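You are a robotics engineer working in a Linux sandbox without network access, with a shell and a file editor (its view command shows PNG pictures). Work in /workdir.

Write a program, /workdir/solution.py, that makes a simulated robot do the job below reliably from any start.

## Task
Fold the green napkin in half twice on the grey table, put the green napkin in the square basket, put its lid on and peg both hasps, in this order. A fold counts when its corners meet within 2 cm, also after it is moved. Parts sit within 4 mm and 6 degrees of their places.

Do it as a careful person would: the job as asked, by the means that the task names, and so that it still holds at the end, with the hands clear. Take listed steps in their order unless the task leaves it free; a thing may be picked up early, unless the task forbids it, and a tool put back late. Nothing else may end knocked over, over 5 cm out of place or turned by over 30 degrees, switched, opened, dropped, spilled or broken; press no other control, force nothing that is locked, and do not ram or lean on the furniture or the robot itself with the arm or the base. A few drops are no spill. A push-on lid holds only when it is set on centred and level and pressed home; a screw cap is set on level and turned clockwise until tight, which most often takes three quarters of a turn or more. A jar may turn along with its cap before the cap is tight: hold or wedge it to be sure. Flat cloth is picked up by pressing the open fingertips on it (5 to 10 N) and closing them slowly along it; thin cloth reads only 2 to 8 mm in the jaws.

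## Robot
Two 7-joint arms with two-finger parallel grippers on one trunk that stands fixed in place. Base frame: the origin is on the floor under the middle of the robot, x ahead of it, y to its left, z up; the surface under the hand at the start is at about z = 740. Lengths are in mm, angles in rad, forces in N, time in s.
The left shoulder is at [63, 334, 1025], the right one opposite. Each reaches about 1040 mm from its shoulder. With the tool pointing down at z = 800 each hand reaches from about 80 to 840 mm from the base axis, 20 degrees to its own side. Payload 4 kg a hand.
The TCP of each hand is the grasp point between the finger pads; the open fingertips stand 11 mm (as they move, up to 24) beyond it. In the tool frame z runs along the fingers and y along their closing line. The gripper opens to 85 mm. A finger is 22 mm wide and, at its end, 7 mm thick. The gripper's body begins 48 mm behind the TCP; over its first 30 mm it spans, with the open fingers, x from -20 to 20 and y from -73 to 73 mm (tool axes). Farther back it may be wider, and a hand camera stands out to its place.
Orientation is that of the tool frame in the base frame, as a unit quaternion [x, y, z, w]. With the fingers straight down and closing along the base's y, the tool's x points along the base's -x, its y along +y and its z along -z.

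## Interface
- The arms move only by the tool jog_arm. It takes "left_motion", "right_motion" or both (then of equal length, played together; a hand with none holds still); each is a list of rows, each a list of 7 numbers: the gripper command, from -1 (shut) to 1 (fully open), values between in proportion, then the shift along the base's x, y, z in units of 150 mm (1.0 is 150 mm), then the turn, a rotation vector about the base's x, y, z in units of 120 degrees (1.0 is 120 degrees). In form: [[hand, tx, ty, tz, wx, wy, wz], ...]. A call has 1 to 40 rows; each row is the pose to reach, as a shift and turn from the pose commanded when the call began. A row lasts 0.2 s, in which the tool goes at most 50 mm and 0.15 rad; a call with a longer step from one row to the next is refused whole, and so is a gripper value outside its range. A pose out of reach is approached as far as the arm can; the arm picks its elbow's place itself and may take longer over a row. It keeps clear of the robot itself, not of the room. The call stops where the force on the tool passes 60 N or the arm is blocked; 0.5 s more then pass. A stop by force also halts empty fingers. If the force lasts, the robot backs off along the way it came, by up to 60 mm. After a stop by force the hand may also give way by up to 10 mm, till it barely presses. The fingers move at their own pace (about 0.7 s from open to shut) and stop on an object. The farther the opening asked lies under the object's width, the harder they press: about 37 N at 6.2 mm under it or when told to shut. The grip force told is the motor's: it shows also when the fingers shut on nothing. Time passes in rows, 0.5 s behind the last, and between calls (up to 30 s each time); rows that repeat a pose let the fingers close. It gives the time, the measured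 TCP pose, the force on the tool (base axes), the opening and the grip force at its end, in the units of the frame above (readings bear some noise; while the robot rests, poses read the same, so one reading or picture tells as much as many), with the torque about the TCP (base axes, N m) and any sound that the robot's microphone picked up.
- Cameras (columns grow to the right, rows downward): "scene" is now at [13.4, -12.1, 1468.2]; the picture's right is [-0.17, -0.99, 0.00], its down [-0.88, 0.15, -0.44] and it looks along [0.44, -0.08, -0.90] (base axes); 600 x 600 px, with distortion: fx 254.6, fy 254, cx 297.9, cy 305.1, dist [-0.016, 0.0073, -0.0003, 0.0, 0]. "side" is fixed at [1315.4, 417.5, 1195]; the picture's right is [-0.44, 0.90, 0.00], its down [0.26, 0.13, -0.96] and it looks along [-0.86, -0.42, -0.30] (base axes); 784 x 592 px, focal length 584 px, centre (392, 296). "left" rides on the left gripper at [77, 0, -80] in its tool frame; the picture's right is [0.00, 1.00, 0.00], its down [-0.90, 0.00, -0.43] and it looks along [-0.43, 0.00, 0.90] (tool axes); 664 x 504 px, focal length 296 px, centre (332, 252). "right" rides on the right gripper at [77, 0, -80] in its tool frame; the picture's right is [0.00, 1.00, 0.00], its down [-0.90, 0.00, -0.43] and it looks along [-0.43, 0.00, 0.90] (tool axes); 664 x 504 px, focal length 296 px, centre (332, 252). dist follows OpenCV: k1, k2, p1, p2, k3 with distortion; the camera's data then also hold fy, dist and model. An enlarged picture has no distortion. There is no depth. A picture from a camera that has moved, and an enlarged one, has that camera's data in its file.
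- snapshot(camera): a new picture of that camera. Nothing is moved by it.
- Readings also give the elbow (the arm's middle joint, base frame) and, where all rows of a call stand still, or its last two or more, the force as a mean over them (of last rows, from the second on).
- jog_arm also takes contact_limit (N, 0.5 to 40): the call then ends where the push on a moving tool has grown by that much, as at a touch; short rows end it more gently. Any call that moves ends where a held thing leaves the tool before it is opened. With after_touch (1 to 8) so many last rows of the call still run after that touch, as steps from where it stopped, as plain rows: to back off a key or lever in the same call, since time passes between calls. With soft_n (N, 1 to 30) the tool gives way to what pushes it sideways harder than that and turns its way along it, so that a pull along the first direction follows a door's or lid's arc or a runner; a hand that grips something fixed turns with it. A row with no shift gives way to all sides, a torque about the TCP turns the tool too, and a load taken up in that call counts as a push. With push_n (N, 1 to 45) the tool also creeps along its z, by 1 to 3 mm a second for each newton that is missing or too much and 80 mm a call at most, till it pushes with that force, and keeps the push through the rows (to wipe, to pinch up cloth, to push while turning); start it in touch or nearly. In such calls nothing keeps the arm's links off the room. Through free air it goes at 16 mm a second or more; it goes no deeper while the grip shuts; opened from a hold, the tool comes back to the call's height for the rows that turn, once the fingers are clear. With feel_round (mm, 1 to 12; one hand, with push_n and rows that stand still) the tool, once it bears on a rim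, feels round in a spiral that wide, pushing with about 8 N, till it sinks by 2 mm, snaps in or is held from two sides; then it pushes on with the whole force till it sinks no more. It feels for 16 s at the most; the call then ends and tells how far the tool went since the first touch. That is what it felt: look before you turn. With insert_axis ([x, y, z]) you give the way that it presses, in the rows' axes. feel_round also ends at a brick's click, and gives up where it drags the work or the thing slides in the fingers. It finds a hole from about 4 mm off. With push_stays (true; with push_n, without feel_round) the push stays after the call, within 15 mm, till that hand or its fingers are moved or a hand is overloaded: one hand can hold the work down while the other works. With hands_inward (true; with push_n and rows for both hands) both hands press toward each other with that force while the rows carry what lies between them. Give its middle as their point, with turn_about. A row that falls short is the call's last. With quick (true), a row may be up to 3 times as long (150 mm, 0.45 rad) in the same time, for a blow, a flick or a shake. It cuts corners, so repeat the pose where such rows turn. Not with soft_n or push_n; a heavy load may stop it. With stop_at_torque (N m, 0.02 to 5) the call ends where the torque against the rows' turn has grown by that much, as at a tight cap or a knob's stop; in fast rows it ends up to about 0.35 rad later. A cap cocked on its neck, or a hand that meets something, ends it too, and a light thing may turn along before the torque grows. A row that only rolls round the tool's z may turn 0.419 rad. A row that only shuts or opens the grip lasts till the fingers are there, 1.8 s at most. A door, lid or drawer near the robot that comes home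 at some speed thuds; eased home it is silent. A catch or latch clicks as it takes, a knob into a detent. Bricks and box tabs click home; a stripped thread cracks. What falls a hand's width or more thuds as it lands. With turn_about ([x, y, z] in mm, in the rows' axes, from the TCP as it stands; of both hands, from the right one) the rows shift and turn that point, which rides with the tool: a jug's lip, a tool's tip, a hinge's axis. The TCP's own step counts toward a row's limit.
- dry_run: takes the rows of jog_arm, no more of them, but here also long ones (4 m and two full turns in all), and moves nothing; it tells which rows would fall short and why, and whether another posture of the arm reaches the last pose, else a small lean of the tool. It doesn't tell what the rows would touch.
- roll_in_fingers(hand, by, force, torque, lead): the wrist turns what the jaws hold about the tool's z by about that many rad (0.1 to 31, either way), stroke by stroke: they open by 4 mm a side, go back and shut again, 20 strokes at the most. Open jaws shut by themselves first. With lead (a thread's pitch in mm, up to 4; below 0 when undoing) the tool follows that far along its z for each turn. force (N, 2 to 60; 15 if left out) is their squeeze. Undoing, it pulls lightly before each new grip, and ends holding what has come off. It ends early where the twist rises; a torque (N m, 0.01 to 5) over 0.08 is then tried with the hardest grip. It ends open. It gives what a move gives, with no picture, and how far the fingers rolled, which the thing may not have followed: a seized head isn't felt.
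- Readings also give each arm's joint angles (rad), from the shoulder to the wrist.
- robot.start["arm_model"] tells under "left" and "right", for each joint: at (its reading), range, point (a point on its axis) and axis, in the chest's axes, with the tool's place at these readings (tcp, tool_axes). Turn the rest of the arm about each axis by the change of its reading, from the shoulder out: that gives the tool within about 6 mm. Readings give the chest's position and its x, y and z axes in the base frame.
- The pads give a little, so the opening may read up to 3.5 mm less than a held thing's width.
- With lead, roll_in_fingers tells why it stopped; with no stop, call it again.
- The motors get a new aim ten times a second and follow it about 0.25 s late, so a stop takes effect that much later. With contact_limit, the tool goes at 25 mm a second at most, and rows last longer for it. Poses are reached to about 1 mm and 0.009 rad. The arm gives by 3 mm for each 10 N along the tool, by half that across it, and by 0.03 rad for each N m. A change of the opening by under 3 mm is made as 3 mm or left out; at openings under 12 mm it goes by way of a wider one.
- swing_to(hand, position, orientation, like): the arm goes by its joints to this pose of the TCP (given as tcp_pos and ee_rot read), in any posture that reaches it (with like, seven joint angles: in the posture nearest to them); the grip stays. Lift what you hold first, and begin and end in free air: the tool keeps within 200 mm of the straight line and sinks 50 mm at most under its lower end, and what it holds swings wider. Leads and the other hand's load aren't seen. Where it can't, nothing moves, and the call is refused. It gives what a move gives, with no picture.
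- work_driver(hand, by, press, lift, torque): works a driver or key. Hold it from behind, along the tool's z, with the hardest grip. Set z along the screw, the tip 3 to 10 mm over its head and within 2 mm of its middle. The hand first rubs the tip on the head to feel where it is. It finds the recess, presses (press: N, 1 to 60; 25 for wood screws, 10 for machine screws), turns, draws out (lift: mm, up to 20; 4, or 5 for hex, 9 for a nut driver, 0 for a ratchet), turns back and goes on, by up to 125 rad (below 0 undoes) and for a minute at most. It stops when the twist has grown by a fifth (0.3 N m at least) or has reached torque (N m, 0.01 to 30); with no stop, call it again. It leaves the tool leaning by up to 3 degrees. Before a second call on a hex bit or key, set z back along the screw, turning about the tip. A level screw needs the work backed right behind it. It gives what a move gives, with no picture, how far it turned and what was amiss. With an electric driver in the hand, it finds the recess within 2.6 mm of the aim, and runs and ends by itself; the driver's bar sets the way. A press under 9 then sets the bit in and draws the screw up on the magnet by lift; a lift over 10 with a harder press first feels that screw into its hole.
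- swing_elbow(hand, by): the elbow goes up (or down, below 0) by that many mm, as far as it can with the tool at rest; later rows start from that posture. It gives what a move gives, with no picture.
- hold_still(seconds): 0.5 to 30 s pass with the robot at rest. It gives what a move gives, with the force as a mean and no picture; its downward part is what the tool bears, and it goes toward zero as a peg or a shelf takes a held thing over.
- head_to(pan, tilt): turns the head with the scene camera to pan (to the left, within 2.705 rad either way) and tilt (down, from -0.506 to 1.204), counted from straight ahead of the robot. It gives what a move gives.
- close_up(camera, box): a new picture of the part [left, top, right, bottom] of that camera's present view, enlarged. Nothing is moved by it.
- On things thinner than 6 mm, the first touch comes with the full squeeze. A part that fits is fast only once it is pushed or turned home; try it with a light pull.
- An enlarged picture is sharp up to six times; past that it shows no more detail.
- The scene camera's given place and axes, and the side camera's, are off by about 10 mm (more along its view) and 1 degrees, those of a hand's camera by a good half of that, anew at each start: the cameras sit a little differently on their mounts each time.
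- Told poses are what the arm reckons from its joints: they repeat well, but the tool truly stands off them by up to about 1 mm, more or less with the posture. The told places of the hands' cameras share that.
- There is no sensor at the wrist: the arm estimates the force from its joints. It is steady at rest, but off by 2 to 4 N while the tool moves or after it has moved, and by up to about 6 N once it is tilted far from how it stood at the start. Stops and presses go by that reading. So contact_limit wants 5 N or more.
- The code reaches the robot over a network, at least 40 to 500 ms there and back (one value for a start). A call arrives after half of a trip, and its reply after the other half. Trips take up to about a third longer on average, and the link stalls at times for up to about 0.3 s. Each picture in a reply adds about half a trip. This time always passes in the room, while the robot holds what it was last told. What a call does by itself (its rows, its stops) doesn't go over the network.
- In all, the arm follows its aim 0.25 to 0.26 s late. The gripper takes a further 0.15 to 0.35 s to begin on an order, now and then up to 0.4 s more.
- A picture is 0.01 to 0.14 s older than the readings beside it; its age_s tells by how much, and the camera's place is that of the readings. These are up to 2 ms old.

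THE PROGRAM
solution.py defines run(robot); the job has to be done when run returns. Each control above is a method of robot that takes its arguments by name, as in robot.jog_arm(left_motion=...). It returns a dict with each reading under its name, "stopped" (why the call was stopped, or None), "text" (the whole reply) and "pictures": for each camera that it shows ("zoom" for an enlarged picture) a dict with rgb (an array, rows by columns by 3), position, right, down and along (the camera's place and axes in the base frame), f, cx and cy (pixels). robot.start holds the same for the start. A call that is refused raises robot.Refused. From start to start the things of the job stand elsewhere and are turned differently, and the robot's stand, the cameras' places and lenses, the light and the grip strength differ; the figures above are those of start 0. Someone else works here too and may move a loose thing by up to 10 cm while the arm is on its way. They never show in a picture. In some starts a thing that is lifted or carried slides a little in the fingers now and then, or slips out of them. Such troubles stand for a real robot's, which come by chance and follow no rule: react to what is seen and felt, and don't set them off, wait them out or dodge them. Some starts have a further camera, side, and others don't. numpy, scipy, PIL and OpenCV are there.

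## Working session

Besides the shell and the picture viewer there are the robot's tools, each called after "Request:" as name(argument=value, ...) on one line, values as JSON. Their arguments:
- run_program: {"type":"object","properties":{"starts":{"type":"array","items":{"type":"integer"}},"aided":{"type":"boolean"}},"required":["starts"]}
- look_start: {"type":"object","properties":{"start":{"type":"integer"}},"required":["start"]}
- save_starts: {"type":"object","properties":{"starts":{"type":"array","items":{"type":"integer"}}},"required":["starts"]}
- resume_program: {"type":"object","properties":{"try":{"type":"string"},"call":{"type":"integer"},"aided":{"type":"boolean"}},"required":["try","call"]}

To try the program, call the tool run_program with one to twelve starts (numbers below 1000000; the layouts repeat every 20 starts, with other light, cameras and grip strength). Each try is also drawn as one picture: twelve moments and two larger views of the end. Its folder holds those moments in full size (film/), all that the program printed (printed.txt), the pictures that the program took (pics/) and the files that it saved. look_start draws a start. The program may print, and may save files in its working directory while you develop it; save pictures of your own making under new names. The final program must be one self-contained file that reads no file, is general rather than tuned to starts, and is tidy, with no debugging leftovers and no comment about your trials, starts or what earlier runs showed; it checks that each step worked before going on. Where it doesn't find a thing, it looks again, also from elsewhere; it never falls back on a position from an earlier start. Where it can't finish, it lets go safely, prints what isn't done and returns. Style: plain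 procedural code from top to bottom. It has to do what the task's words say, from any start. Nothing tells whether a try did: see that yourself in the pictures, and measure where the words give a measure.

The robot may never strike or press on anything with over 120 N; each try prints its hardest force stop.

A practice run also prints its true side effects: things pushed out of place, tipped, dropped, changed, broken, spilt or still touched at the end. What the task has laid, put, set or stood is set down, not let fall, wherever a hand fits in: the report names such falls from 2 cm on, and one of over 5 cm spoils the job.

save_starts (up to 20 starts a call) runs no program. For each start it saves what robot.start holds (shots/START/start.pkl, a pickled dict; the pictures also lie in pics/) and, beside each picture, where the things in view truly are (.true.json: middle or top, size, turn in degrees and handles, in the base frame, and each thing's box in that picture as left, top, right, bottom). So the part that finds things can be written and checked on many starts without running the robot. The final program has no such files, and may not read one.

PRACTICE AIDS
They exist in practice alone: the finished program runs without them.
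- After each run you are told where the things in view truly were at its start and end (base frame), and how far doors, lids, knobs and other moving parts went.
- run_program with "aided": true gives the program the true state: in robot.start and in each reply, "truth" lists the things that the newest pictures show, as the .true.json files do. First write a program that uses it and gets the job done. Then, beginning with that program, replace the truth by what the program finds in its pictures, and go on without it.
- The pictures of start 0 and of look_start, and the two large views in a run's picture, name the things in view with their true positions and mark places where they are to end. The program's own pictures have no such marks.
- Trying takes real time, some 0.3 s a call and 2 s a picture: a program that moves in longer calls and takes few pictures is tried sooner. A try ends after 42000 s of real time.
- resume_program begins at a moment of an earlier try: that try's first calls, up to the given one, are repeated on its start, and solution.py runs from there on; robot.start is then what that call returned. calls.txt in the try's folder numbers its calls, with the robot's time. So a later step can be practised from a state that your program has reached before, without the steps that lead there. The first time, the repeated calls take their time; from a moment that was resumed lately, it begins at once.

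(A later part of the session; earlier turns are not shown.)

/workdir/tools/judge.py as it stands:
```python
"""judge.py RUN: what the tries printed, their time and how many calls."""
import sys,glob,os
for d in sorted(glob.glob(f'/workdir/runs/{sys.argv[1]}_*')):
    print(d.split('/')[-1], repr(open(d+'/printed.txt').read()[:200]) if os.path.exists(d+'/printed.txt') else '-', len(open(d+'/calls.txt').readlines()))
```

Request:
run_program(starts=[224,225,226,227,228,229,230,231,232,233,234,235])

```text
start 224: the program ran to its end; ended at 419 s after 212 calls; force stops 0; side effects: none; picture: runs/084_start224/film.png
truly, at the start (base frame, mm): green napkin middle [530.0, -9.0, 758.0], its own corners [[501.0, 0.0, 741.0], [434.0, -81.0, 741.0], [612.0, -126.0, 741.0], [640.0, 124.0, 741.0]], 37% lying open; grey table top [635.0, -90.0, 740.0], turned -90.0 degrees; square basket top [572.0, -274.0, 745.0], turned -7.0 degrees; plaited basket middle [572.0, -274.0, 770.0], turned -7.0 degrees; plaited lid middle [464.0, 422.0, 759.0], turned -149.0 degrees; basket peg middle [333.0, -222.0, 760.0], turned -105.0 degrees; basket peg middle [326.0, -348.0, 760.0], turned -72.0 degrees; folded blue t-shirt middle [481.0, -555.0, 771.0], turned -89.0 degrees; folded blue t-shirt middle [480.0, -563.0, 750.0], turned -91.0 degrees
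truly, at the end (base frame, mm): green napkin middle [579.0, -279.0, 747.0], its own corners [[673.0, -206.0, 752.0], [671.0, -201.0, 751.0], [669.0, -204.0, 749.0], [671.0, -207.0, 749.0]], 25% lying open; grey table top [635.0, -90.0, 740.0], turned -90.0 degrees; square basket top [573.0, -281.0, 745.0], turned -7.0 degrees; plaited basket middle [573.0, -281.0, 770.0], turned -7.0 degrees; plaited lid middle [574.0, -281.0, 811.0], turned -7.0 degrees; basket peg middle [591.0, -148.0, 801.0], turned 63.0 degrees; basket peg middle [557.0, -415.0, 801.0], turned -85.0 degrees; folded blue t-shirt middle [481.0, -555.0, 771.0], turned -89.0 degrees; folded blue t-shirt middle [480.0, -563.0, 750.0], turned -91.0 degrees

start 225: the program ran to its end; ended at 496 s after 216 calls; force stops 0; side effects: none; picture: runs/084_start225/film.png
truly, at the start (base frame, mm): green napkin middle [636.0, -99.0, 762.0], its own corners [[593.0, -81.0, 741.0], [535.0, -171.0, 769.0], [680.0, -165.0, 741.0], [667.0, -22.0, 741.0]], 27% lying open; grey table top [685.0, -190.0, 740.0], turned -90.0 degrees; square basket top [611.0, -371.0, 745.0], turned -95.0 degrees; plaited basket middle [611.0, -371.0, 770.0], turned -95.0 degrees; plaited lid middle [538.0, 281.0, 759.0], turned -93.0 degrees; basket peg middle [406.0, -317.0, 760.0], turned -92.0 degrees; basket peg middle [367.0, -448.0, 760.0], turned -85.0 degrees; folded blue t-shirt middle [531.0, -655.0, 771.0], turned -89.0 degrees; folded blue t-shirt middle [530.0, -663.0, 750.0], turned -91.0 degrees
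truly, at the end (base frame, mm): green napkin middle [617.0, -363.0, 748.0], its own corners [[709.0, -287.0, 751.0], [704.0, -285.0, 751.0], [704.0, -288.0, 749.0], [709.0, -290.0, 750.0]], 26% lying open; grey table top [685.0, -190.0, 740.0], turned -90.0 degrees; square basket top [609.0, -368.0, 745.0], turned -97.0 degrees; plaited basket middle [609.0, -368.0, 770.0], turned -97.0 degrees; plaited lid middle [610.0, -368.0, 811.0], turned -97.0 degrees; basket peg middle [475.0, -352.0, 801.0], turned -94.0 degrees; basket peg middle [743.0, -384.0, 801.0], turned -77.0 degrees; folded blue t-shirt middle [531.0, -655.0, 771.0], turned -89.0 degrees; folded blue t-shirt middle [530.0, -663.0, 750.0], turned -91.0 degrees

start 226: the program ran to its end; ended at 447 s after 203 calls; force stops 0; side effects: none; picture: runs/084_start226/film.png
truly, at the start (base frame, mm): green napkin middle [450.0, -59.0, 759.0], its own corners [[432.0, -29.0, 741.0], [350.0, -119.0, 741.0], [485.0, -195.0, 741.0], [565.0, 41.0, 741.0]], 35% lying open; grey table top [585.0, -140.0, 740.0], turned -90.0 degrees; square basket top [506.0, -315.0, 745.0], turned -84.0 degrees; plaited basket middle [506.0, -315.0, 770.0], turned -84.0 degrees; plaited lid middle [436.0, 302.0, 759.0], turned 58.0 degrees; basket peg middle [306.0, -303.0, 760.0], turned -115.0 degrees; basket peg middle [287.0, -444.0, 760.0], turned -89.0 degrees; folded blue t-shirt middle [431.0, -605.0, 771.0], turned -89.0 degrees; folded blue t-shirt middle [430.0, -613.0, 750.0], turned -91.0 degrees; small yellow t-shirt middle [793.0, -631.0, 772.0], its own corners (two of the hem, then the upper outer ends) [[714.0, -636.0, 741.0], [786.0, -627.0, 741.0], [842.0, -729.0, 741.0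], [738.0, -554.0, 741.0]], the middle of its top edge [877.0, -653.0, 745.0], 20% lying open
truly, at the end (base frame, mm): green napkin middle [518.0, -312.0, 748.0], its own corners [[587.0, -215.0, 754.0], [581.0, -213.0, 749.0], [588.0, -215.0, 750.0], [589.0, -216.0, 749.0]], 26% lying open; grey table top [585.0, -140.0, 740.0], turned -90.0 degrees; square basket top [513.0, -311.0, 745.0], turned -82.0 degrees; plaited basket middle [513.0, -311.0, 770.0], turned -82.0 degrees; plaited lid middle [513.0, -311.0, 811.0], turned 98.0 degrees; basket peg middle [379.0, -331.0, 801.0], turned -123.0 degrees; basket peg middle [646.0, -292.0, 801.0], turned -61.0 degrees; folded blue t-shirt middle [431.0, -605.0, 771.0], turned -89.0 degrees; folded blue t-shirt middle [430.0, -613.0, 750.0], turned -91.0 degrees

start 227: the program ran to its end; ended at 406 s after 180 calls; force stops 0; side effects: none; picture: runs/084_start227/film.png
truly, at the start (base frame, mm): green napkin middle [480.0, -50.0, 759.0], its own corners [[446.0, -35.0, 742.0], [374.0, -96.0, 741.0], [546.0, -136.0, 741.0], [570.0, 68.0, 741.0]], 36% lying open; grey table top [585.0, -190.0, 740.0], turned -90.0 degrees; square basket top [497.0, -365.0, 745.0], turned 178.0 degrees; plaited basket middle [497.0, -365.0, 770.0], turned 178.0 degrees; plaited lid middle [437.0, 277.0, 759.0], turned 145.0 degrees; basket peg middle [310.0, -307.0, 760.0], turned -127.0 degrees; basket peg middle [286.0, -498.0, 760.0], turned -88.0 degrees; folded blue t-shirt middle [431.0, -655.0, 771.0], turned -89.0 degrees; folded blue t-shirt middle [430.0, -663.0, 750.0], turned -91.0 degrees; small yellow t-shirt middle [793.0, -681.0, 772.0], its own corners (two of the hem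, then the upper outer ends) [[714.0, -686.0, 741.0], [786.0, -677.0, 741.0], [842.0, -779.0, 741.0], [738.0, -604.0, 741.0]], the middle of its top edge [877.0, -703.0, 745.0], 20% lying open
truly, at the end (base frame, mm): green napkin middle [504.0, -364.0, 747.0], its own corners [[586.0, -284.0, 754.0], [589.0, -279.0, 748.0], [591.0, -284.0, 747.0], [594.0, -283.0, 746.0]], 25% lying open; grey table top [585.0, -190.0, 740.0], turned -90.0 degrees; square basket top [498.0, -367.0, 745.0], turned 178.0 degrees; plaited basket middle [498.0, -367.0, 770.0], turned 178.0 degrees; plaited lid middle [499.0, -366.0, 811.0], turned 178.0 degrees; basket peg middle [504.0, -232.0, 801.0], turned -127.0 degrees; basket peg middle [493.0, -501.0, 801.0], turned -71.0 degrees; folded blue t-shirt middle [431.0, -655.0, 771.0], turned -89.0 degrees; folded blue t-shirt middle [430.0, -663.0, 750.0], turned -91.0 degrees

start 228: the program ran to its end; ended at 347 s after 196 calls; force stops 0; side effects: none; picture: runs/084_start228/film.png
truly, at the start (base frame, mm): green napkin middle [423.0, 21.0, 760.0], its own corners [[402.0, 35.0, 741.0], [327.0, -40.0, 741.0], [480.0, -101.0, 741.0], [542.0, 140.0, 741.0]], 34% lying open; grey table top [585.0, -140.0, 740.0], turned -90.0 degrees; square basket top [498.0, -323.0, 745.0], turned -98.0 degrees; plaited basket middle [498.0, -323.0, 770.0], turned -98.0 degrees; plaited lid middle [414.0, 309.0, 759.0], turned 168.0 degrees; basket peg middle [292.0, -280.0, 760.0], turned -106.0 degrees; basket peg middle [281.0, -406.0, 760.0], turned -83.0 degrees; folded blue t-shirt middle [431.0, -605.0, 771.0], turned -89.0 degrees; folded blue t-shirt middle [430.0, -613.0, 750.0], turned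 -91.0 degrees
truly, at the end (base frame, mm): green napkin middle [504.0, -323.0, 747.0], its own corners [[598.0, -249.0, 750.0], [591.0, -245.0, 747.0], [596.0, -247.0, 746.0], [597.0, -250.0, 746.0]], 26% lying open; grey table top [585.0, -140.0, 740.0], turned -90.0 degrees; square basket top [497.0, -324.0, 745.0], turned -98.0 degrees; plaited basket middle [497.0, -324.0, 770.0], turned -98.0 degrees; plaited lid middle [497.0, -323.0, 811.0], turned 82.0 degrees; basket peg middle [363.0, -304.0, 801.0], turned -92.0 degrees; basket peg middle [630.0, -342.0, 801.0], turned -55.0 degrees; folded blue t-shirt middle [431.0, -605.0, 771.0], turned -89.0 degrees; folded blue t-shirt middle [430.0, -613.0, 750.0], turned -91.0 degrees

start 229: the program ran to its end; ended at 369 s after 174 calls; force stops 0; side effects: none; picture: runs/084_start229/film.png
truly, at the start (base frame, mm): green napkin middle [568.0, 9.0, 759.0], its own corners [[525.0, 31.0, 741.0], [459.0, -59.0, 749.0], [600.0, -146.0, 741.0], [663.0, 107.0, 741.0]], 34% lying open; grey table top [635.0, -90.0, 740.0], turned -90.0 degrees; square basket top [577.0, -287.0, 745.0], turned -87.0 degrees; plaited basket middle [577.0, -287.0, 770.0], turned -87.0 degrees; plaited lid middle [487.0, 410.0, 759.0], turned -106.0 degrees; basket peg middle [343.0, -225.0, 760.0], turned -59.0 degrees; basket peg middle [358.0, -392.0, 760.0], turned -69.0 degrees; folded blue t-shirt middle [481.0, -555.0, 771.0], turned -89.0 degrees; folded blue t-shirt middle [480.0, -563.0, 750.0], turned -91.0 degrees
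truly, at the end (base frame, mm): green napkin middle [581.0, -288.0, 747.0], its own corners [[661.0, -201.0, 754.0], [658.0, -197.0, 748.0], [658.0, -200.0, 747.0], [660.0, -199.0, 746.0]], 26% lying open; grey table top [635.0, -90.0, 740.0], turned -90.0 degrees; square basket top [576.0, -290.0, 745.0], turned -87.0 degrees; plaited basket middle [576.0, -290.0, 770.0], turned -87.0 degrees; plaited lid middle [576.0, -291.0, 811.0], turned -87.0 degrees; basket peg middle [441.0, -298.0, 801.0], turned -68.0 degrees; basket peg middle [711.0, -284.0, 801.0], turned -60.0 degrees; folded blue t-shirt middle [481.0, -555.0, 771.0], turned -89.0 degrees; folded blue t-shirt middle [480.0, -563.0, 750.0], turned -91.0 degrees

start 230: the program ran to its end; ended at 415 s after 201 calls; force stops 0; side effects: none; picture: runs/084_start230/film.png
truly, at the start (base frame, mm): green napkin middle [570.0, 10.0, 757.0], its own corners [[535.0, 23.0, 741.0], [485.0, -81.0, 741.0], [668.0, -80.0, 741.0], [624.0, 110.0, 741.0]], 32% lying open; grey table top [635.0, -140.0, 740.0], turned -90.0 degrees; square basket top [564.0, -326.0, 745.0], turned -78.0 degrees; plaited basket middle [564.0, -326.0, 770.0], turned -78.0 degrees; plaited lid middle [449.0, 349.0, 759.0], turned 176.0 degrees; basket peg middle [340.0, -286.0, 760.0], turned -101.0 degrees; basket peg middle [325.0, -434.0, 760.0], turned -101.0 degrees; folded blue t-shirt middle [481.0, -605.0, 771.0], turned -89.0 degrees; folded blue t-shirt middle [480.0, -613.0, 750.0], turned -91.0 degrees
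truly, at the end (base frame, mm): green napkin middle [569.0, -322.0, 748.0], its own corners [[631.0, -222.0, 753.0], [625.0, -218.0, 750.0], [632.0, -220.0, 750.0], [631.0, -224.0, 749.0]], 26% lying open; grey table top [635.0, -140.0, 740.0], turned -90.0 degrees; square basket top [564.0, -327.0, 745.0], turned -79.0 degrees; plaited basket middle [564.0, -327.0, 770.0], turned -79.0 degrees; plaited lid middle [564.0, -326.0, 811.0], turned 101.0 degrees; basket peg middle [432.0, -352.0, 801.0], turned -99.0 degrees; basket peg middle [696.0, -300.0, 801.0], turned -79.0 degrees; folded blue t-shirt middle [481.0, -605.0, 771.0], turned -89.0 degrees; folded blue t-shirt middle [480.0, -613.0, 750.0], turned -91.0 degrees

start 231: the program ran to its end; ended at 501 s after 247 calls; force stops 0; side effects: none; picture: runs/084_start231/film.png
truly, at the start (base frame, mm): green napkin middle [510.0, 70.0, 760.0], its own corners [[474.0, 86.0, 741.0], [401.0, 12.0, 741.0], [566.0, -30.0, 746.0], [576.0, 137.0, 741.0]], 26% lying open; grey table top [585.0, -90.0, 740.0], turned -90.0 degrees; square basket top [527.0, -251.0, 745.0], turned 111.0 degrees; plaited basket middle [527.0, -251.0, 770.0], turned 111.0 degrees; plaited lid middle [437.0, 362.0, 759.0], turned 10.0 degrees; basket peg middle [292.0, -243.0, 760.0], turned -120.0 degrees; basket peg middle [286.0, -364.0, 760.0], turned -77.0 degrees; folded blue t-shirt middle [431.0, -555.0, 771.0], turned -89.0 degrees; folded blue t-shirt middle [430.0, -563.0, 750.0], turned -91.0 degrees
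truly, at the end (base frame, mm): green napkin middle [527.0, -247.0, 747.0], its own corners [[579.0, -140.0, 752.0], [573.0, -136.0, 751.0], [575.0, -141.0, 749.0], [579.0, -139.0, 748.0]], 26% lying open; grey table top [585.0, -90.0, 740.0], turned -90.0 degrees; square basket top [521.0, -252.0, 745.0], turned 109.0 degrees; plaited basket middle [521.0, -252.0, 770.0], turned 109.0 degrees; plaited lid middle [521.0, -251.0, 811.0], turned 109.0 degrees; basket peg middle [394.0, -297.0, 801.0], turned -129.0 degrees; basket peg middle [649.0, -207.0, 801.0], turned -61.0 degrees; folded blue t-shirt middle [431.0, -555.0, 771.0], turned -89.0 degrees; folded blue t-shirt middle [430.0, -563.0, 750.0], turned -91.0 degrees

start 232: the program ran to its end; ended at 343 s after 181 calls; force stops 0; side effects: none; picture: runs/084_start232/film.png
truly, at the start (base frame, mm): green napkin middle [551.0, 123.0, 760.0], its own corners [[523.0, 160.0, 741.0], [444.0, 95.0, 741.0], [570.0, -26.0, 741.0], [627.0, 196.0, 741.0]], 31% lying open; grey table top [685.0, -40.0, 740.0], turned -90.0 degrees; square basket top [615.0, -208.0, 745.0], turned -103.0 degrees; plaited basket middle [615.0, -208.0, 770.0], turned -103.0 degrees; plaited lid middle [530.0, 414.0, 759.0], turned 172.0 degrees; basket peg middle [407.0, -184.0, 760.0], turned -91.0 degrees; basket peg middle [406.0, -340.0, 760.0], turned -95.0 degrees; folded blue t-shirt middle [531.0, -505.0, 771.0], turned -89.0 degrees; folded blue t-shirt middle [530.0, -513.0, 750.0], turned -91.0 degrees
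truly, at the end (base frame, mm): green napkin middle [620.0, -208.0, 748.0], its own corners [[718.0, -140.0, 751.0], [715.0, -138.0, 748.0], [716.0, -141.0, 747.0], [721.0, -142.0, 746.0]], 26% lying open; grey table top [685.0, -40.0, 740.0], turned -90.0 degrees; square basket top [613.0, -209.0, 745.0], turned -102.0 degrees; plaited basket middle [613.0, -209.0, 770.0], turned -102.0 degrees; plaited lid middle [614.0, -208.0, 811.0], turned 78.0 degrees; basket peg middle [482.0, -180.0, 801.0], turned -101.0 degrees; basket peg middle [745.0, -236.0, 801.0], turned -87.0 degrees; folded blue t-shirt middle [531.0, -505.0, 771.0], turned -89.0 degrees

start 233: the program ran to its end; ended at 466 s after 225 calls; force stops 0; side effects: none; picture: runs/084_start233/film.png
truly, at the start (base frame, mm): green napkin middle [541.0, 16.0, 758.0], its own corners [[506.0, 38.0, 741.0], [433.0, -15.0, 741.0], [618.0, -83.0, 741.0], [617.0, 119.0, 741.0]], 34% lying open; grey table top [635.0, -90.0, 740.0], turned -90.0 degrees; square basket top [584.0, -287.0, 745.0], turned -97.0 degrees; plaited basket middle [584.0, -287.0, 770.0], turned -97.0 degrees; plaited lid middle [496.0, 360.0, 759.0], turned -18.0 degrees; basket peg middle [350.0, -252.0, 760.0], turned -83.0 degrees; basket peg middle [339.0, -385.0, 760.0], turned -94.0 degrees; folded blue t-shirt middle [481.0, -555.0, 771.0], turned -89.0 degrees; folded blue t-shirt middle [480.0, -563.0, 750.0], turned -91.0 degrees
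truly, at the end (base frame, mm): green napkin middle [590.0, -288.0, 747.0], its own corners [[682.0, -213.0, 750.0], [678.0, -208.0, 748.0], [679.0, -211.0, 748.0], [682.0, -213.0, 747.0]], 26% lying open; grey table top [635.0, -90.0, 740.0], turned -90.0 degrees; square basket top [584.0, -290.0, 745.0], turned -97.0 degrees; plaited basket middle [584.0, -290.0, 770.0], turned -97.0 degrees; plaited lid middle [584.0, -290.0, 811.0], turned -97.0 degrees; basket peg middle [450.0, -274.0, 801.0], turned -93.0 degrees; basket peg middle [717.0, -307.0, 801.0], turned -83.0 degrees; folded blue t-shirt middle [481.0, -555.0, 771.0], turned -89.0 degrees; folded blue t-shirt middle [480.0, -563.0, 750.0], turned -91.0 degrees

start 234: the program ran to its end; ended at 481 s after 212 calls; force stops 0; side effects: none; picture: runs/084_start234/film.png
truly, at the start (base frame, mm): green napkin middle [475.0, -41.0, 760.0], its own corners [[439.0, -23.0, 741.0], [367.0, -67.0, 742.0], [517.0, -159.0, 741.0], [560.0, 28.0, 741.0]], 31% lying open; grey table top [635.0, -140.0, 740.0], turned -90.0 degrees; square basket top [574.0, -292.0, 745.0], turned 11.0 degrees; plaited basket middle [574.0, -292.0, 770.0], turned 11.0 degrees; plaited lid middle [465.0, 329.0, 759.0], turned 13.0 degrees; basket peg middle [361.0, -279.0, 760.0], turned -98.0 degrees; basket peg middle [326.0, -399.0, 760.0], turned -118.0 degrees; folded blue t-shirt middle [481.0, -605.0, 771.0], turned -89.0 degrees; folded blue t-shirt middle [480.0, -613.0, 750.0], turned -91.0 degrees; small yellow t-shirt middle [843.0, -631.0, 772.0], its own corners (two of the hem, then the upper outer ends) [[764.0, -636.0, 741.0], [836.0, -627.0, 741.0], [892.0, -729.0, 741.0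], [788.0, -554.0, 741.0]], the middle of its top edge [927.0, -653.0, 745.0], 20% lying open
truly, at the end (base frame, mm): green napkin middle [580.0, -290.0, 747.0], its own corners [[643.0, -192.0, 752.0], [640.0, -186.0, 748.0], [644.0, -190.0, 748.0], [646.0, -191.0, 747.0]], 26% lying open; grey table top [635.0, -140.0, 740.0], turned -90.0 degrees; square basket top [574.0, -294.0, 745.0], turned 11.0 degrees; plaited basket middle [574.0, -294.0, 770.0], turned 11.0 degrees; plaited lid middle [575.0, -294.0, 811.0], turned 11.0 degrees; basket peg middle [547.0, -162.0, 801.0], turned -88.0 degrees; basket peg middle [600.0, -427.0, 801.0], turned -110.0 degrees; folded blue t-shirt middle [481.0, -605.0, 771.0], turned -89.0 degrees; folded blue t-shirt middle [480.0, -613.0, 750.0], turned -91.0 degrees

start 235: the program ran to its end; ended at 743 s after 334 calls; force stops 0; side effects: none; picture: runs/084_start235/film.png
truly, at the start (base frame, mm): green napkin middle [423.0, -6.0, 760.0], its own corners [[390.0, 26.0, 741.0], [313.0, -36.0, 741.0], [475.0, -99.0, 741.0], [523.0, 46.0, 741.0]], 31% lying open; grey table top [585.0, -90.0, 740.0], turned -90.0 degrees; square basket top [472.0, -258.0, 745.0], turned -10.0 degrees; plaited basket middle [472.0, -258.0, 770.0], turned -10.0 degrees; plaited lid middle [429.0, 356.0, 759.0], turned -162.0 degrees; basket peg middle [274.0, -223.0, 760.0], turned -123.0 degrees; basket peg middle [296.0, -369.0, 760.0], turned -88.0 degrees; folded blue t-shirt middle [431.0, -555.0, 771.0], turned -89.0 degrees; folded blue t-shirt middle [430.0, -563.0, 750.0], turned -91.0 degrees; small yellow t-shirt middle [793.0, -581.0, 772.0], its own corners (two of the hem, then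 the upper outer ends) [[714.0, -585.0, 741.0], [786.0, -577.0, 741.0], [842.0, -679.0, 741.0], [738.0, -504.0, 741.0]], the middle of its top edge [877.0, -603.0, 745.0], 20% lying open
truly, at the end (base frame, mm): green napkin middle [480.0, -264.0, 747.0], its own corners [[577.0, -196.0, 752.0], [578.0, -196.0, 746.0], [577.0, -194.0, 746.0], [575.0, -191.0, 747.0]], 26% lying open; grey table top [585.0, -90.0, 740.0], turned -90.0 degrees; square basket top [473.0, -264.0, 745.0], turned -10.0 degrees; plaited basket middle [473.0, -264.0, 770.0], turned -10.0 degrees; plaited lid middle [473.0, -265.0, 811.0], turned -10.0 degrees; basket peg middle [450.0, -398.0, 801.0], turned -156.0 degrees; basket peg middle [496.0, -131.0, 801.0], turned -53.0 degrees; folded blue t-shirt middle [431.0, -555.0, 771.0], turned -89.0 degrees; folded blue t-shirt middle [430.0, -563.0, 750.0], turned -91.0 degrees
```

```bash
cd /workdir && cmp solution.py final_084.py && echo same; python tools/judge.py 084; ls runs/084_start235 | head; ls runs/084_start235/film | head -20; python - <<'EOF'
import numpy as np
R={224:([[673,-206,752],[671,-201,751],[669,-204,749],[671,-207,749]],(573,-281,-7),(574,-281,-7),[(591,-148),(557,-415)]),
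225:([[709,-287,751],[704,-285,751],[704,-288,749],[709,-290,750]],(609,-368,-97),(610,-368,-97),[(475,-352),(743,-384)]),
226:([[587,-215,754],[581,-213,749],[588,-215,750],[589,-216,749]],(513,-311,-82),(513,-311,98),[(379,-331),(646,-292)]),
227:([[586,-284,754],[589,-279,748],[591,-284,747],[594,-283,746]],(498,-367,178),(499,-366,178),[(504,-232),(493,-501)]),
228:([[598,-249,750],[591,-245,747],[596,-247,746],[597,-250,746]],(497,-324,-98),(497,-323,82),[(363,-304),(630,-342)]),
229:([[661,-201,754],[658,-197,748],[658,-200,747],[660,-199,746]],(576,-290,-87),(576,-291,-87),[(441,-298),(711,-284)]),
230:([[631,-222,753],[625,-218,750],[632,-220,750],[631,-224,749]],(564,-327,-79),(564,-326,101),[(432,-352),(696,-300)]),
231:([[579,-140,752],[573,-136,751],[575,-141,749],[579,-139,748]],(521,-252,109),(521,-251,109),[(394,-297),(649,-207)]),
232:([[718,-140,751],[715,-138,748],[716,-141,747],[721,-142,746]],(613,-209,-102),(614,-208,78),[(482,-180),(745,-236)]),
233:([[682,-213,750],[678,-208,748],[679,-211,748],[682,-213,747]],(584,-290,-97),(584,-290,-97),[(450,-274),(717,-307)]),
234:([[643,-192,752],[640,-186,748],[644,-190,748],[646,-191,747]],(574,-294,11),(575,-294,11),[(547,-162),(600,-427)]),
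235:([[577,-196,752],[578,-196,746],[577,-194,746],[575,-191,747]],(473,-264,-10),(473,-265,-10),[(450,-398),(496,-131)])}
for s,(c,b,l,p) in R.items():
    c=np.array(c,float); a=np.radians(b[2]+90); u=np.array([np.cos(a),np.sin(a)]); H=[np.array(b[:2])+k*135*u for k in (-1,1)]
    print(s,'corners %.0f'%np.linalg.norm(c[:,None]-c,axis=-1).max(),'lid %.1f mm %d deg'%(np.hypot(b[0]-l[0],b[1]-l[1]),(b[2]-l[2]+90)%180-90),'pegs',[round(min(np.linalg.norm(h-q) for h in H),1) for q in p])
EOF
```

```text
same
084_start224 '' 212
084_start225 '' 216
084_start226 '' 203
084_start227 '' 180
084_start228 '' 196
084_start229 '' 174
084_start230 '' 201
084_start231 '' 247
084_start232 '' 181
084_start233 '' 225
084_start234 '' 212
084_start235 '' 334
calls.txt
film
film.png
pics
printed.txt
solution.py
00_0s.png
01_28s.png
02_69s.png
03_96s.png
04_128s.png
05_178s.png
06_227s.png
07_324s.png
08_403s.png
09_503s.png
10_690s.png
11_743s.png
224 corners 6 lid 1.0 mm 0 deg pegs [np.float64(1.8), np.float64(0.5)]
225 corners 7 lid 1.0 mm 0 deg pegs [np.float64(0.5), np.float64(0.5)]
226 corners 9 lid 0.0 mm 0 deg pegs [np.float64(1.3), np.float64(0.7)]
227 corners 11 lid 1.4 mm 0 deg pegs [np.float64(1.3), np.float64(1.0)]
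228 corners 9 lid 1.0 mm 0 deg pegs [np.float64(1.3), np.float64(1.0)]
229 corners 8 lid 1.0 mm 0 deg pegs [np.float64(1.0), np.float64(1.1)]
230 corners 9 lid 1.0 mm 0 deg pegs [np.float64(0.9), np.float64(1.3)]
231 corners 7 lid 1.0 mm 0 deg pegs [np.float64(1.2), np.float64(1.1)]
232 corners 7 lid 1.4 mm 0 deg pegs [np.float64(1.4), np.float64(1.1)]
233 corners 7 lid 0.0 mm 0 deg pegs [np.float64(0.5), np.float64(1.1)]
234 corners 8 lid 1.0 mm 0 deg pegs [np.float64(1.3), np.float64(0.5)]
235 corners 7 lid 1.0 mm 0 deg pegs [np.float64(1.1), np.float64(0.4)]
```

View /workdir/runs/084_start235/film.png

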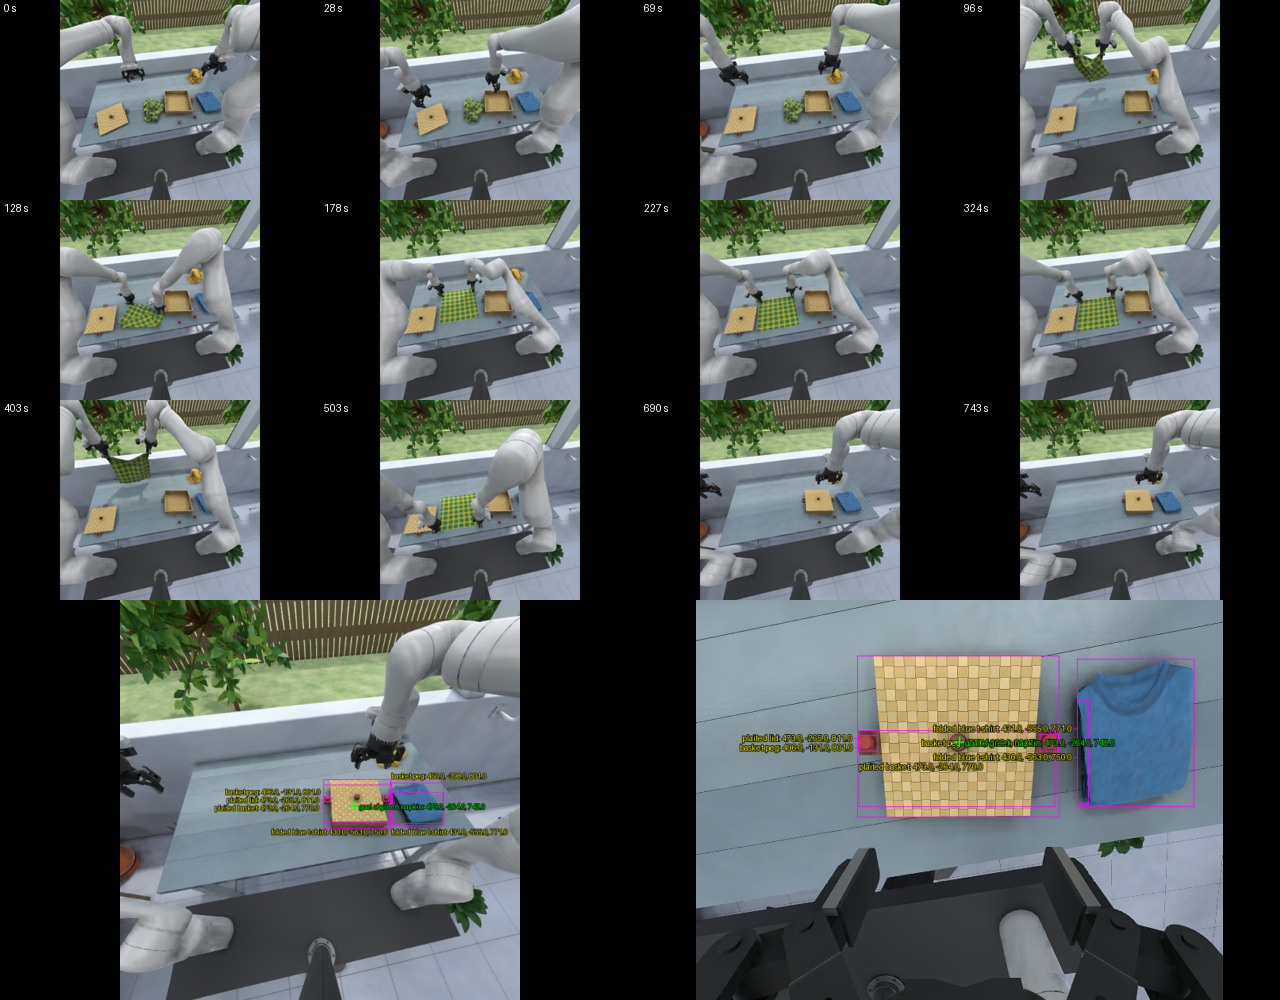

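Request:
run_program(starts=[4716,9137,15258,23379,31400,47521,58642,69763,70816,81937,92058,103179])

```text
start 4716: the program ran to its end; ended at 484 s after 223 calls; force stops 0; side effects: none; picture: runs/085_start4716/film.png
truly, at the start (base frame, mm): green napkin middle [529.0, 102.0, 762.0], its own corners [[494.0, 115.0, 741.0], [430.0, 27.0, 762.0], [590.0, -33.0, 741.0], [565.0, 187.0, 741.0]], 31% lying open; grey table top [585.0, 10.0, 740.0], turned -90.0 degrees; square basket top [528.0, -202.0, 745.0], turned -92.0 degrees; plaited basket middle [528.0, -202.0, 770.0], turned -92.0 degrees; plaited lid middle [434.0, 456.0, 759.0], turned 57.0 degrees; basket peg middle [319.0, -142.0, 760.0], turned -114.0 degrees; basket peg middle [279.0, -260.0, 760.0], turned -89.0 degrees; folded blue t-shirt middle [431.0, -455.0, 771.0], turned -89.0 degrees; folded blue t-shirt middle [430.0, -463.0, 750.0], turned -91.0 degrees
truly, at the end (base frame, mm): green napkin middle [533.0, -203.0, 748.0], its own corners [[616.0, -123.0, 755.0], [613.0, -118.0, 749.0], [622.0, -125.0, 751.0], [623.0, -128.0, 751.0]], 27% lying open; grey table top [585.0, 10.0, 740.0], turned -90.0 degrees; square basket top [528.0, -206.0, 745.0], turned -93.0 degrees; plaited basket middle [528.0, -206.0, 770.0], turned -93.0 degrees; plaited lid middle [528.0, -205.0, 811.0], turned 87.0 degrees; basket peg middle [392.0, -200.0, 801.0], turned -105.0 degrees; basket peg middle [663.0, -211.0, 801.0], turned 135.0 degrees; folded blue t-shirt middle [431.0, -455.0, 771.0], turned -89.0 degrees; folded blue t-shirt middle [430.0, -463.0, 750.0], turned -91.0 degrees

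start 9137: the program ran to its end; ended at 448 s after 199 calls; force stops 0; side effects: none; picture: runs/085_start9137/film.png
truly, at the start (base frame, mm): green napkin middle [473.0, 129.0, 761.0], its own corners [[438.0, 147.0, 741.0], [388.0, 34.0, 776.0], [543.0, -24.0, 741.0], [532.0, 216.0, 741.0]], 29% lying open; grey table top [535.0, -40.0, 740.0], turned -90.0 degrees; square basket top [477.0, -249.0, 745.0], turned -97.0 degrees; plaited basket middle [477.0, -249.0, 770.0], turned -97.0 degrees; plaited lid middle [398.0, 428.0, 759.0], turned 154.0 degrees; basket peg middle [222.0, -201.0, 760.0], turned -100.0 degrees; basket peg middle [221.0, -326.0, 760.0], turned -103.0 degrees; folded blue t-shirt middle [381.0, -505.0, 771.0], turned -89.0 degrees; folded blue t-shirt middle [380.0, -513.0, 750.0], turned -91.0 degrees
truly, at the end (base frame, mm): green napkin middle [482.0, -252.0, 748.0], its own corners [[573.0, -176.0, 754.0], [571.0, -172.0, 750.0], [573.0, -178.0, 750.0], [577.0, -181.0, 750.0]], 26% lying open; grey table top [535.0, -40.0, 740.0], turned -90.0 degrees; square basket top [477.0, -252.0, 745.0], turned -96.0 degrees; plaited basket middle [477.0, -252.0, 770.0], turned -96.0 degrees; plaited lid middle [477.0, -253.0, 811.0], turned 83.0 degrees; basket peg middle [342.0, -238.0, 801.0], turned -128.0 degrees; basket peg middle [611.0, -268.0, 801.0], turned -70.0 degrees; folded blue t-shirt middle [381.0, -505.0, 771.0], turned -89.0 degrees; folded blue t-shirt middle [380.0, -513.0, 750.0], turned -91.0 degrees

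start 15258: the program ran to its end; ended at 360 s after 181 calls; force stops 0; side effects: none; picture: runs/085_start15258/film.png
truly, at the start (base frame, mm): green napkin middle [563.0, 143.0, 763.0], its own corners [[527.0, 160.0, 741.0], [457.0, 89.0, 741.0], [626.0, 39.0, 741.0], [640.0, 231.0, 741.0]], 29% lying open; grey table top [635.0, -40.0, 740.0], turned -90.0 degrees; square basket top [570.0, -264.0, 745.0], turned -91.0 degrees; plaited basket middle [570.0, -264.0, 770.0], turned -91.0 degrees; plaited lid middle [494.0, 421.0, 759.0], turned -18.0 degrees; basket peg middle [352.0, -168.0, 760.0], turned -112.0 degrees; basket peg middle [322.0, -309.0, 760.0], turned -111.0 degrees; folded blue t-shirt middle [481.0, -505.0, 771.0], turned -89.0 degrees
truly, at the end (base frame, mm): green napkin middle [576.0, -271.0, 748.0], its own corners [[662.0, -190.0, 754.0], [659.0, -188.0, 752.0], [656.0, -183.0, 752.0], [660.0, -192.0, 748.0]], 25% lying open; grey table top [635.0, -40.0, 740.0], turned -90.0 degrees; square basket top [570.0, -274.0, 745.0], turned -93.0 degrees; plaited basket middle [570.0, -274.0, 770.0], turned -93.0 degrees; plaited lid middle [570.0, -274.0, 811.0], turned -93.0 degrees; basket peg middle [434.0, -268.0, 801.0], turned -131.0 degrees; basket peg middle [704.0, -280.0, 801.0], turned -112.0 degrees; folded blue t-shirt middle [481.0, -505.0, 771.0], turned -89.0 degrees; folded blue t-shirt middle [480.0, -513.0, 750.0], turned -91.0 degrees

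start 23379: the program ran to its end; ended at 789 s after 361 calls; force stops 0; side effects: none; picture: runs/085_start23379/film.png
truly, at the start (base frame, mm): green napkin middle [567.0, -49.0, 757.0], its own corners [[529.0, -41.0, 741.0], [466.0, -95.0, 741.0], [631.0, -156.0, 741.0], [656.0, 64.0, 741.0]], 35% lying open; grey table top [635.0, -240.0, 740.0], turned -90.0 degrees; square basket top [564.0, -446.0, 745.0], turned -98.0 degrees; plaited basket middle [564.0, -446.0, 770.0], turned -98.0 degrees; plaited lid middle [487.0, 236.0, 759.0], turned -71.0 degrees; basket peg middle [319.0, -372.0, 760.0], turned -88.0 degrees; basket peg middle [364.0, -504.0, 760.0], turned -86.0 degrees; folded blue t-shirt middle [481.0, -705.0, 771.0], turned -89.0 degrees; folded blue t-shirt middle [480.0, -713.0, 750.0], turned -91.0 degrees
truly, at the end (base frame, mm): green napkin middle [567.0, -454.0, 748.0], its own corners [[655.0, -383.0, 753.0], [657.0, -378.0, 752.0], [663.0, -384.0, 753.0], [662.0, -389.0, 751.0]], 26% lying open; grey table top [635.0, -240.0, 740.0], turned -90.0 degrees; square basket top [555.0, -453.0, 745.0], turned -99.0 degrees; plaited basket middle [555.0, -453.0, 770.0], turned -99.0 degrees; plaited lid middle [555.0, -452.0, 811.0], turned -99.0 degrees; basket peg middle [689.0, -474.0, 801.0], turned -94.0 degrees; basket peg middle [421.0, -432.0, 801.0], turned -102.0 degrees; folded blue t-shirt middle [481.0, -705.0, 771.0], turned -89.0 degrees; folded blue t-shirt middle [480.0, -713.0, 750.0], turned -91.0 degrees

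start 31400: the program ran to its end; ended at 410 s after 193 calls; force stops 0; side effects: none; picture: runs/085_start31400/film.png
truly, at the start (base frame, mm): green napkin middle [549.0, -29.0, 759.0], its own corners [[519.0, -17.0, 741.0], [460.0, -105.0, 741.0], [591.0, -159.0, 741.0], [664.0, 84.0, 741.0]], 33% lying open; grey table top [635.0, -140.0, 740.0], turned -90.0 degrees; square basket top [550.0, -334.0, 745.0], turned -77.0 degrees; plaited basket middle [550.0, -334.0, 770.0], turned -77.0 degrees; plaited lid middle [472.0, 316.0, 759.0], turned -21.0 degrees; basket peg middle [317.0, -258.0, 760.0], turned -106.0 degrees; basket peg middle [328.0, -425.0, 760.0], turned -88.0 degrees; folded blue t-shirt middle [481.0, -605.0, 771.0], turned -89.0 degrees; folded blue t-shirt middle [480.0, -613.0, 750.0], turned -91.0 degrees
truly, at the end (base frame, mm): green napkin middle [555.0, -333.0, 748.0], its own corners [[614.0, -229.0, 751.0], [605.0, -228.0, 748.0], [614.0, -228.0, 748.0], [616.0, -231.0, 747.0]], 26% lying open; grey table top [635.0, -140.0, 740.0], turned -90.0 degrees; square basket top [550.0, -338.0, 745.0], turned -77.0 degrees; plaited basket middle [550.0, -338.0, 770.0], turned -77.0 degrees; plaited lid middle [550.0, -338.0, 811.0], turned -77.0 degrees; basket peg middle [418.0, -368.0, 801.0], turned -132.0 degrees; basket peg middle [682.0, -308.0, 801.0], turned -72.0 degrees; folded blue t-shirt middle [481.0, -605.0, 771.0], turned -89.0 degrees; folded blue t-shirt middle [480.0, -613.0, 750.0], turned -91.0 degrees

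start 47521: the program ran to its end; ended at 395 s after 178 calls; force stops 0; side effects: none; picture: runs/085_start47521/film.png
truly, at the start (base frame, mm): green napkin middle [577.0, 64.0, 759.0], its own corners [[541.0, 78.0, 741.0], [473.0, -5.0, 773.0], [640.0, -43.0, 741.0], [623.0, 178.0, 741.0]], 30% lying open; grey table top [635.0, -90.0, 740.0], turned -90.0 degrees; square basket top [571.0, -274.0, 745.0], turned -82.0 degrees; plaited basket middle [571.0, -274.0, 770.0], turned -82.0 degrees; plaited lid middle [495.0, 358.0, 759.0], turned 107.0 degrees; basket peg middle [336.0, -244.0, 760.0], turned -100.0 degrees; basket peg middle [335.0, -392.0, 760.0], turned -70.0 degrees; folded blue t-shirt middle [481.0, -555.0, 771.0], turned -89.0 degrees; folded blue t-shirt middle [480.0, -563.0, 750.0], turned -91.0 degrees
truly, at the end (base frame, mm): green napkin middle [574.0, -273.0, 747.0], its own corners [[641.0, -181.0, 750.0], [640.0, -174.0, 750.0], [646.0, -177.0, 749.0], [650.0, -180.0, 749.0]], 26% lying open; grey table top [635.0, -90.0, 740.0], turned -90.0 degrees; square basket top [570.0, -276.0, 745.0], turned -82.0 degrees; plaited basket middle [570.0, -276.0, 770.0], turned -82.0 degrees; plaited lid middle [569.0, -276.0, 811.0], turned 98.0 degrees; basket peg middle [436.0, -294.0, 801.0], turned -108.0 degrees; basket peg middle [703.0, -258.0, 801.0], turned -53.0 degrees; folded blue t-shirt middle [481.0, -555.0, 771.0], turned -89.0 degrees; folded blue t-shirt middle [480.0, -563.0, 750.0], turned -91.0 degrees

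start 58642: the program ran to its end; ended at 517 s after 243 calls; force stops 0; side effects: none; picture: runs/085_start58642/film.png
truly, at the start (base frame, mm): green napkin middle [503.0, -96.0, 760.0], its own corners [[466.0, -87.0, 741.0], [404.0, -176.0, 768.0], [572.0, -212.0, 741.0], [565.0, -17.0, 741.0]], 30% lying open; grey table top [585.0, -190.0, 740.0], turned -90.0 degrees; square basket top [474.0, -359.0, 745.0], turned 178.0 degrees; plaited basket middle [474.0, -359.0, 770.0], turned 178.0 degrees; plaited lid middle [437.0, 256.0, 759.0], turned -118.0 degrees; basket peg middle [293.0, -307.0, 760.0], turned -96.0 degrees; basket peg middle [299.0, -487.0, 760.0], turned -54.0 degrees; folded blue t-shirt middle [431.0, -655.0, 771.0], turned -89.0 degrees; folded blue t-shirt middle [430.0, -663.0, 750.0], turned -91.0 degrees
truly, at the end (base frame, mm): green napkin middle [478.0, -364.0, 748.0], its own corners [[562.0, -280.0, 750.0], [561.0, -278.0, 747.0], [567.0, -284.0, 747.0], [567.0, -286.0, 746.0]], 25% lying open; grey table top [585.0, -190.0, 740.0], turned -90.0 degrees; square basket top [475.0, -363.0, 745.0], turned 178.0 degrees; plaited basket middle [475.0, -363.0, 770.0], turned 178.0 degrees; plaited lid middle [475.0, -363.0, 811.0], turned -2.0 degrees; basket peg middle [480.0, -228.0, 801.0], turned -84.0 degrees; basket peg middle [470.0, -498.0, 801.0], turned 145.0 degrees; folded blue t-shirt middle [431.0, -655.0, 771.0], turned -89.0 degrees; folded blue t-shirt middle [430.0, -663.0, 750.0], turned -91.0 degrees

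start 69763: the program ran to its end; ended at 375 s after 195 calls; force stops 0; side effects: none; picture: runs/085_start69763/film.png
truly, at the start (base frame, mm): green napkin middle [521.0, 63.0, 760.0], its own corners [[479.0, 77.0, 741.0], [425.0, 8.0, 741.0], [584.0, -25.0, 741.0], [581.0, 173.0, 741.0]], 32% lying open; grey table top [585.0, -90.0, 740.0], turned -90.0 degrees; square basket top [500.0, -276.0, 745.0], turned -84.0 degrees; plaited basket middle [500.0, -276.0, 770.0], turned -84.0 degrees; plaited lid middle [429.0, 355.0, 759.0], turned -77.0 degrees; basket peg middle [278.0, -239.0, 760.0], turned -99.0 degrees; basket peg middle [301.0, -356.0, 760.0], turned -96.0 degrees; folded blue t-shirt middle [431.0, -555.0, 771.0], turned -89.0 degrees; folded blue t-shirt middle [430.0, -563.0, 750.0], turned -91.0 degrees; small yellow t-shirt middle [793.0, -581.0, 772.0], its own corners (two of the hem, then the upper outer ends) [[714.0, -585.0, 741.0], [786.0, -577.0, 741.0], [842.0, -679.0, 741.0], [738.0, -504.0, 741.0]], the middle of its top edge [877.0, -603.0, 745.0], 20% lying open
truly, at the end (base frame, mm): green napkin middle [505.0, -280.0, 747.0], its own corners [[580.0, -188.0, 751.0], [571.0, -184.0, 748.0], [582.0, -188.0, 746.0], [583.0, -190.0, 746.0]], 26% lying open; grey table top [585.0, -90.0, 740.0], turned -90.0 degrees; square basket top [499.0, -283.0, 745.0], turned -86.0 degrees; plaited basket middle [499.0, -283.0, 770.0], turned -86.0 degrees; plaited lid middle [499.0, -283.0, 811.0], turned -86.0 degrees; basket peg middle [633.0, -273.0, 801.0], turned 27.0 degrees; basket peg middle [365.0, -294.0, 801.0], turned -90.0 degrees; folded blue t-shirt middle [431.0, -555.0, 771.0], turned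 -89.0 degrees; folded blue t-shirt middle [430.0, -563.0, 750.0], turned -91.0 degrees

start 70816: the program ran to its end; ended at 494 s after 219 calls; force stops 0; side effects: none; picture: runs/085_start70816/film.png
truly, at the start (base frame, mm): green napkin middle [529.0, 102.0, 762.0], its own corners [[494.0, 115.0, 741.0], [430.0, 27.0, 762.0], [590.0, -33.0, 741.0], [565.0, 187.0, 741.0]], 31% lying open; grey table top [585.0, 10.0, 740.0], turned -90.0 degrees; square basket top [528.0, -202.0, 745.0], turned -92.0 degrees; plaited basket middle [528.0, -202.0, 770.0], turned -92.0 degrees; plaited lid middle [434.0, 456.0, 759.0], turned 57.0 degrees; basket peg middle [319.0, -142.0, 760.0], turned -114.0 degrees; basket peg middle [279.0, -260.0, 760.0], turned -89.0 degrees; folded blue t-shirt middle [431.0, -455.0, 771.0], turned -89.0 degrees; folded blue t-shirt middle [430.0, -463.0, 750.0], turned -91.0 degrees; small yellow t-shirt middle [793.0, -481.0, 772.0], its own corners (two of the hem, then the upper outer ends) [[714.0, -485.0, 741.0], [786.0, -477.0, 741.0], [842.0, -579.0, 741.0], [738.0, -404.0, 741.0]], the middle of its top edge [877.0, -503.0, 745.0], 20% lying open
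truly, at the end (base frame, mm): green napkin middle [532.0, -203.0, 747.0], its own corners [[619.0, -122.0, 751.0], [615.0, -119.0, 751.0], [620.0, -123.0, 750.0], [621.0, -124.0, 750.0]], 26% lying open; grey table top [585.0, 10.0, 740.0], turned -90.0 degrees; square basket top [526.0, -205.0, 745.0], turned -92.0 degrees; plaited basket middle [526.0, -205.0, 770.0], turned -92.0 degrees; plaited lid middle [525.0, -206.0, 811.0], turned 88.0 degrees; basket peg middle [390.0, -199.0, 801.0], turned -114.0 degrees; basket peg middle [660.0, -211.0, 801.0], turned -93.0 degrees; folded blue t-shirt middle [431.0, -455.0, 771.0], turned -89.0 degrees; folded blue t-shirt middle [430.0, -463.0, 750.0], turned -91.0 degrees

start 81937: the program ran to its end; ended at 511 s after 276 calls; force stops 0; side effects: none; picture: runs/085_start81937/film.png
truly, at the start (base frame, mm): green napkin middle [473.0, 129.0, 761.0], its own corners [[438.0, 147.0, 741.0], [388.0, 34.0, 776.0], [543.0, -24.0, 741.0], [532.0, 216.0, 741.0]], 29% lying open; grey table top [535.0, -40.0, 740.0], turned -90.0 degrees; square basket top [477.0, -249.0, 745.0], turned -97.0 degrees; plaited basket middle [477.0, -249.0, 770.0], turned -97.0 degrees; plaited lid middle [398.0, 428.0, 759.0], turned 154.0 degrees; basket peg middle [222.0, -201.0, 760.0], turned -100.0 degrees; basket peg middle [221.0, -326.0, 760.0], turned -103.0 degrees; folded blue t-shirt middle [381.0, -505.0, 771.0], turned -89.0 degrees; folded blue t-shirt middle [380.0, -513.0, 750.0], turned -91.0 degrees
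truly, at the end (base frame, mm): green napkin middle [482.0, -248.0, 748.0], its own corners [[574.0, -175.0, 754.0], [570.0, -171.0, 752.0], [573.0, -174.0, 751.0], [575.0, -174.0, 751.0]], 26% lying open; grey table top [535.0, -40.0, 740.0], turned -90.0 degrees; square basket top [477.0, -252.0, 745.0], turned -96.0 degrees; plaited basket middle [477.0, -252.0, 770.0], turned -96.0 degrees; plaited lid middle [478.0, -252.0, 811.0], turned 84.0 degrees; basket peg middle [612.0, -267.0, 801.0], turned -129.0 degrees; basket peg middle [343.0, -237.0, 801.0], turned -61.0 degrees; folded blue t-shirt middle [381.0, -505.0, 771.0], turned -89.0 degrees; folded blue t-shirt middle [380.0, -513.0, 750.0], turned -91.0 degrees

start 92058: the program ran to its end; ended at 515 s after 208 calls; force stops 0; side effects: none; picture: runs/085_start92058/film.png
truly, at the start (base frame, mm): green napkin middle [563.0, 142.0, 763.0], its own corners [[527.0, 160.0, 741.0], [457.0, 89.0, 741.0], [626.0, 39.0, 741.0], [640.0, 231.0, 741.0]], 29% lying open; grey table top [635.0, -40.0, 740.0], turned -90.0 degrees; square basket top [570.0, -264.0, 745.0], turned -91.0 degrees; plaited basket middle [570.0, -264.0, 770.0], turned -91.0 degrees; plaited lid middle [495.0, 421.0, 759.0], turned -18.0 degrees; basket peg middle [352.0, -168.0, 760.0], turned -112.0 degrees; basket peg middle [322.0, -309.0, 760.0], turned -111.0 degrees; folded blue t-shirt middle [481.0, -505.0, 771.0], turned -89.0 degrees; folded blue t-shirt middle [480.0, -513.0, 750.0], turned -91.0 degrees
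truly, at the end (base frame, mm): green napkin middle [575.0, -265.0, 748.0], its own corners [[654.0, -180.0, 753.0], [653.0, -176.0, 748.0], [661.0, -180.0, 749.0], [667.0, -186.0, 746.0]], 26% lying open; grey table top [635.0, -40.0, 740.0], turned -90.0 degrees; square basket top [570.0, -267.0, 745.0], turned -91.0 degrees; plaited basket middle [570.0, -267.0, 770.0], turned -91.0 degrees; plaited lid middle [570.0, -266.0, 811.0], turned -91.0 degrees; basket peg middle [435.0, -264.0, 801.0], turned -132.0 degrees; basket peg middle [705.0, -269.0, 801.0], turned -112.0 degrees; folded blue t-shirt middle [481.0, -505.0, 771.0], turned -89.0 degrees; folded blue t-shirt middle [480.0, -513.0, 750.0], turned -91.0 degrees

start 103179: the program ran to its end; ended at 495 s after 248 calls; force stops 0; side effects: none; picture: runs/085_start103179/film.png
truly, at the start (base frame, mm): green napkin middle [567.0, -49.0, 757.0], its own corners [[529.0, -41.0, 741.0], [466.0, -95.0, 741.0], [631.0, -156.0, 741.0], [656.0, 64.0, 741.0]], 35% lying open; grey table top [635.0, -240.0, 740.0], turned -90.0 degrees; square basket top [564.0, -446.0, 745.0], turned -98.0 degrees; plaited basket middle [564.0, -446.0, 770.0], turned -98.0 degrees; plaited lid middle [487.0, 236.0, 759.0], turned -71.0 degrees; basket peg middle [319.0, -372.0, 760.0], turned -88.0 degrees; basket peg middle [364.0, -504.0, 760.0], turned -86.0 degrees; folded blue t-shirt middle [481.0, -705.0, 771.0], turned -89.0 degrees; folded blue t-shirt middle [480.0, -713.0, 750.0], turned -91.0 degrees
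truly, at the end (base frame, mm): green napkin middle [571.0, -450.0, 747.0], its own corners [[666.0, -382.0, 751.0], [664.0, -376.0, 749.0], [665.0, -378.0, 748.0], [666.0, -381.0, 748.0]], 26% lying open; grey table top [635.0, -240.0, 740.0], turned -90.0 degrees; square basket top [566.0, -452.0, 745.0], turned -98.0 degrees; plaited basket middle [566.0, -452.0, 770.0], turned -98.0 degrees; plaited lid middle [566.0, -452.0, 811.0], turned -98.0 degrees; basket peg middle [432.0, -433.0, 801.0], turned -96.0 degrees; basket peg middle [700.0, -470.0, 801.0], turned -87.0 degrees; folded blue t-shirt middle [481.0, -705.0, 771.0], turned -89.0 degrees; folded blue t-shirt middle [480.0, -713.0, 750.0], turned -91.0 degrees
```

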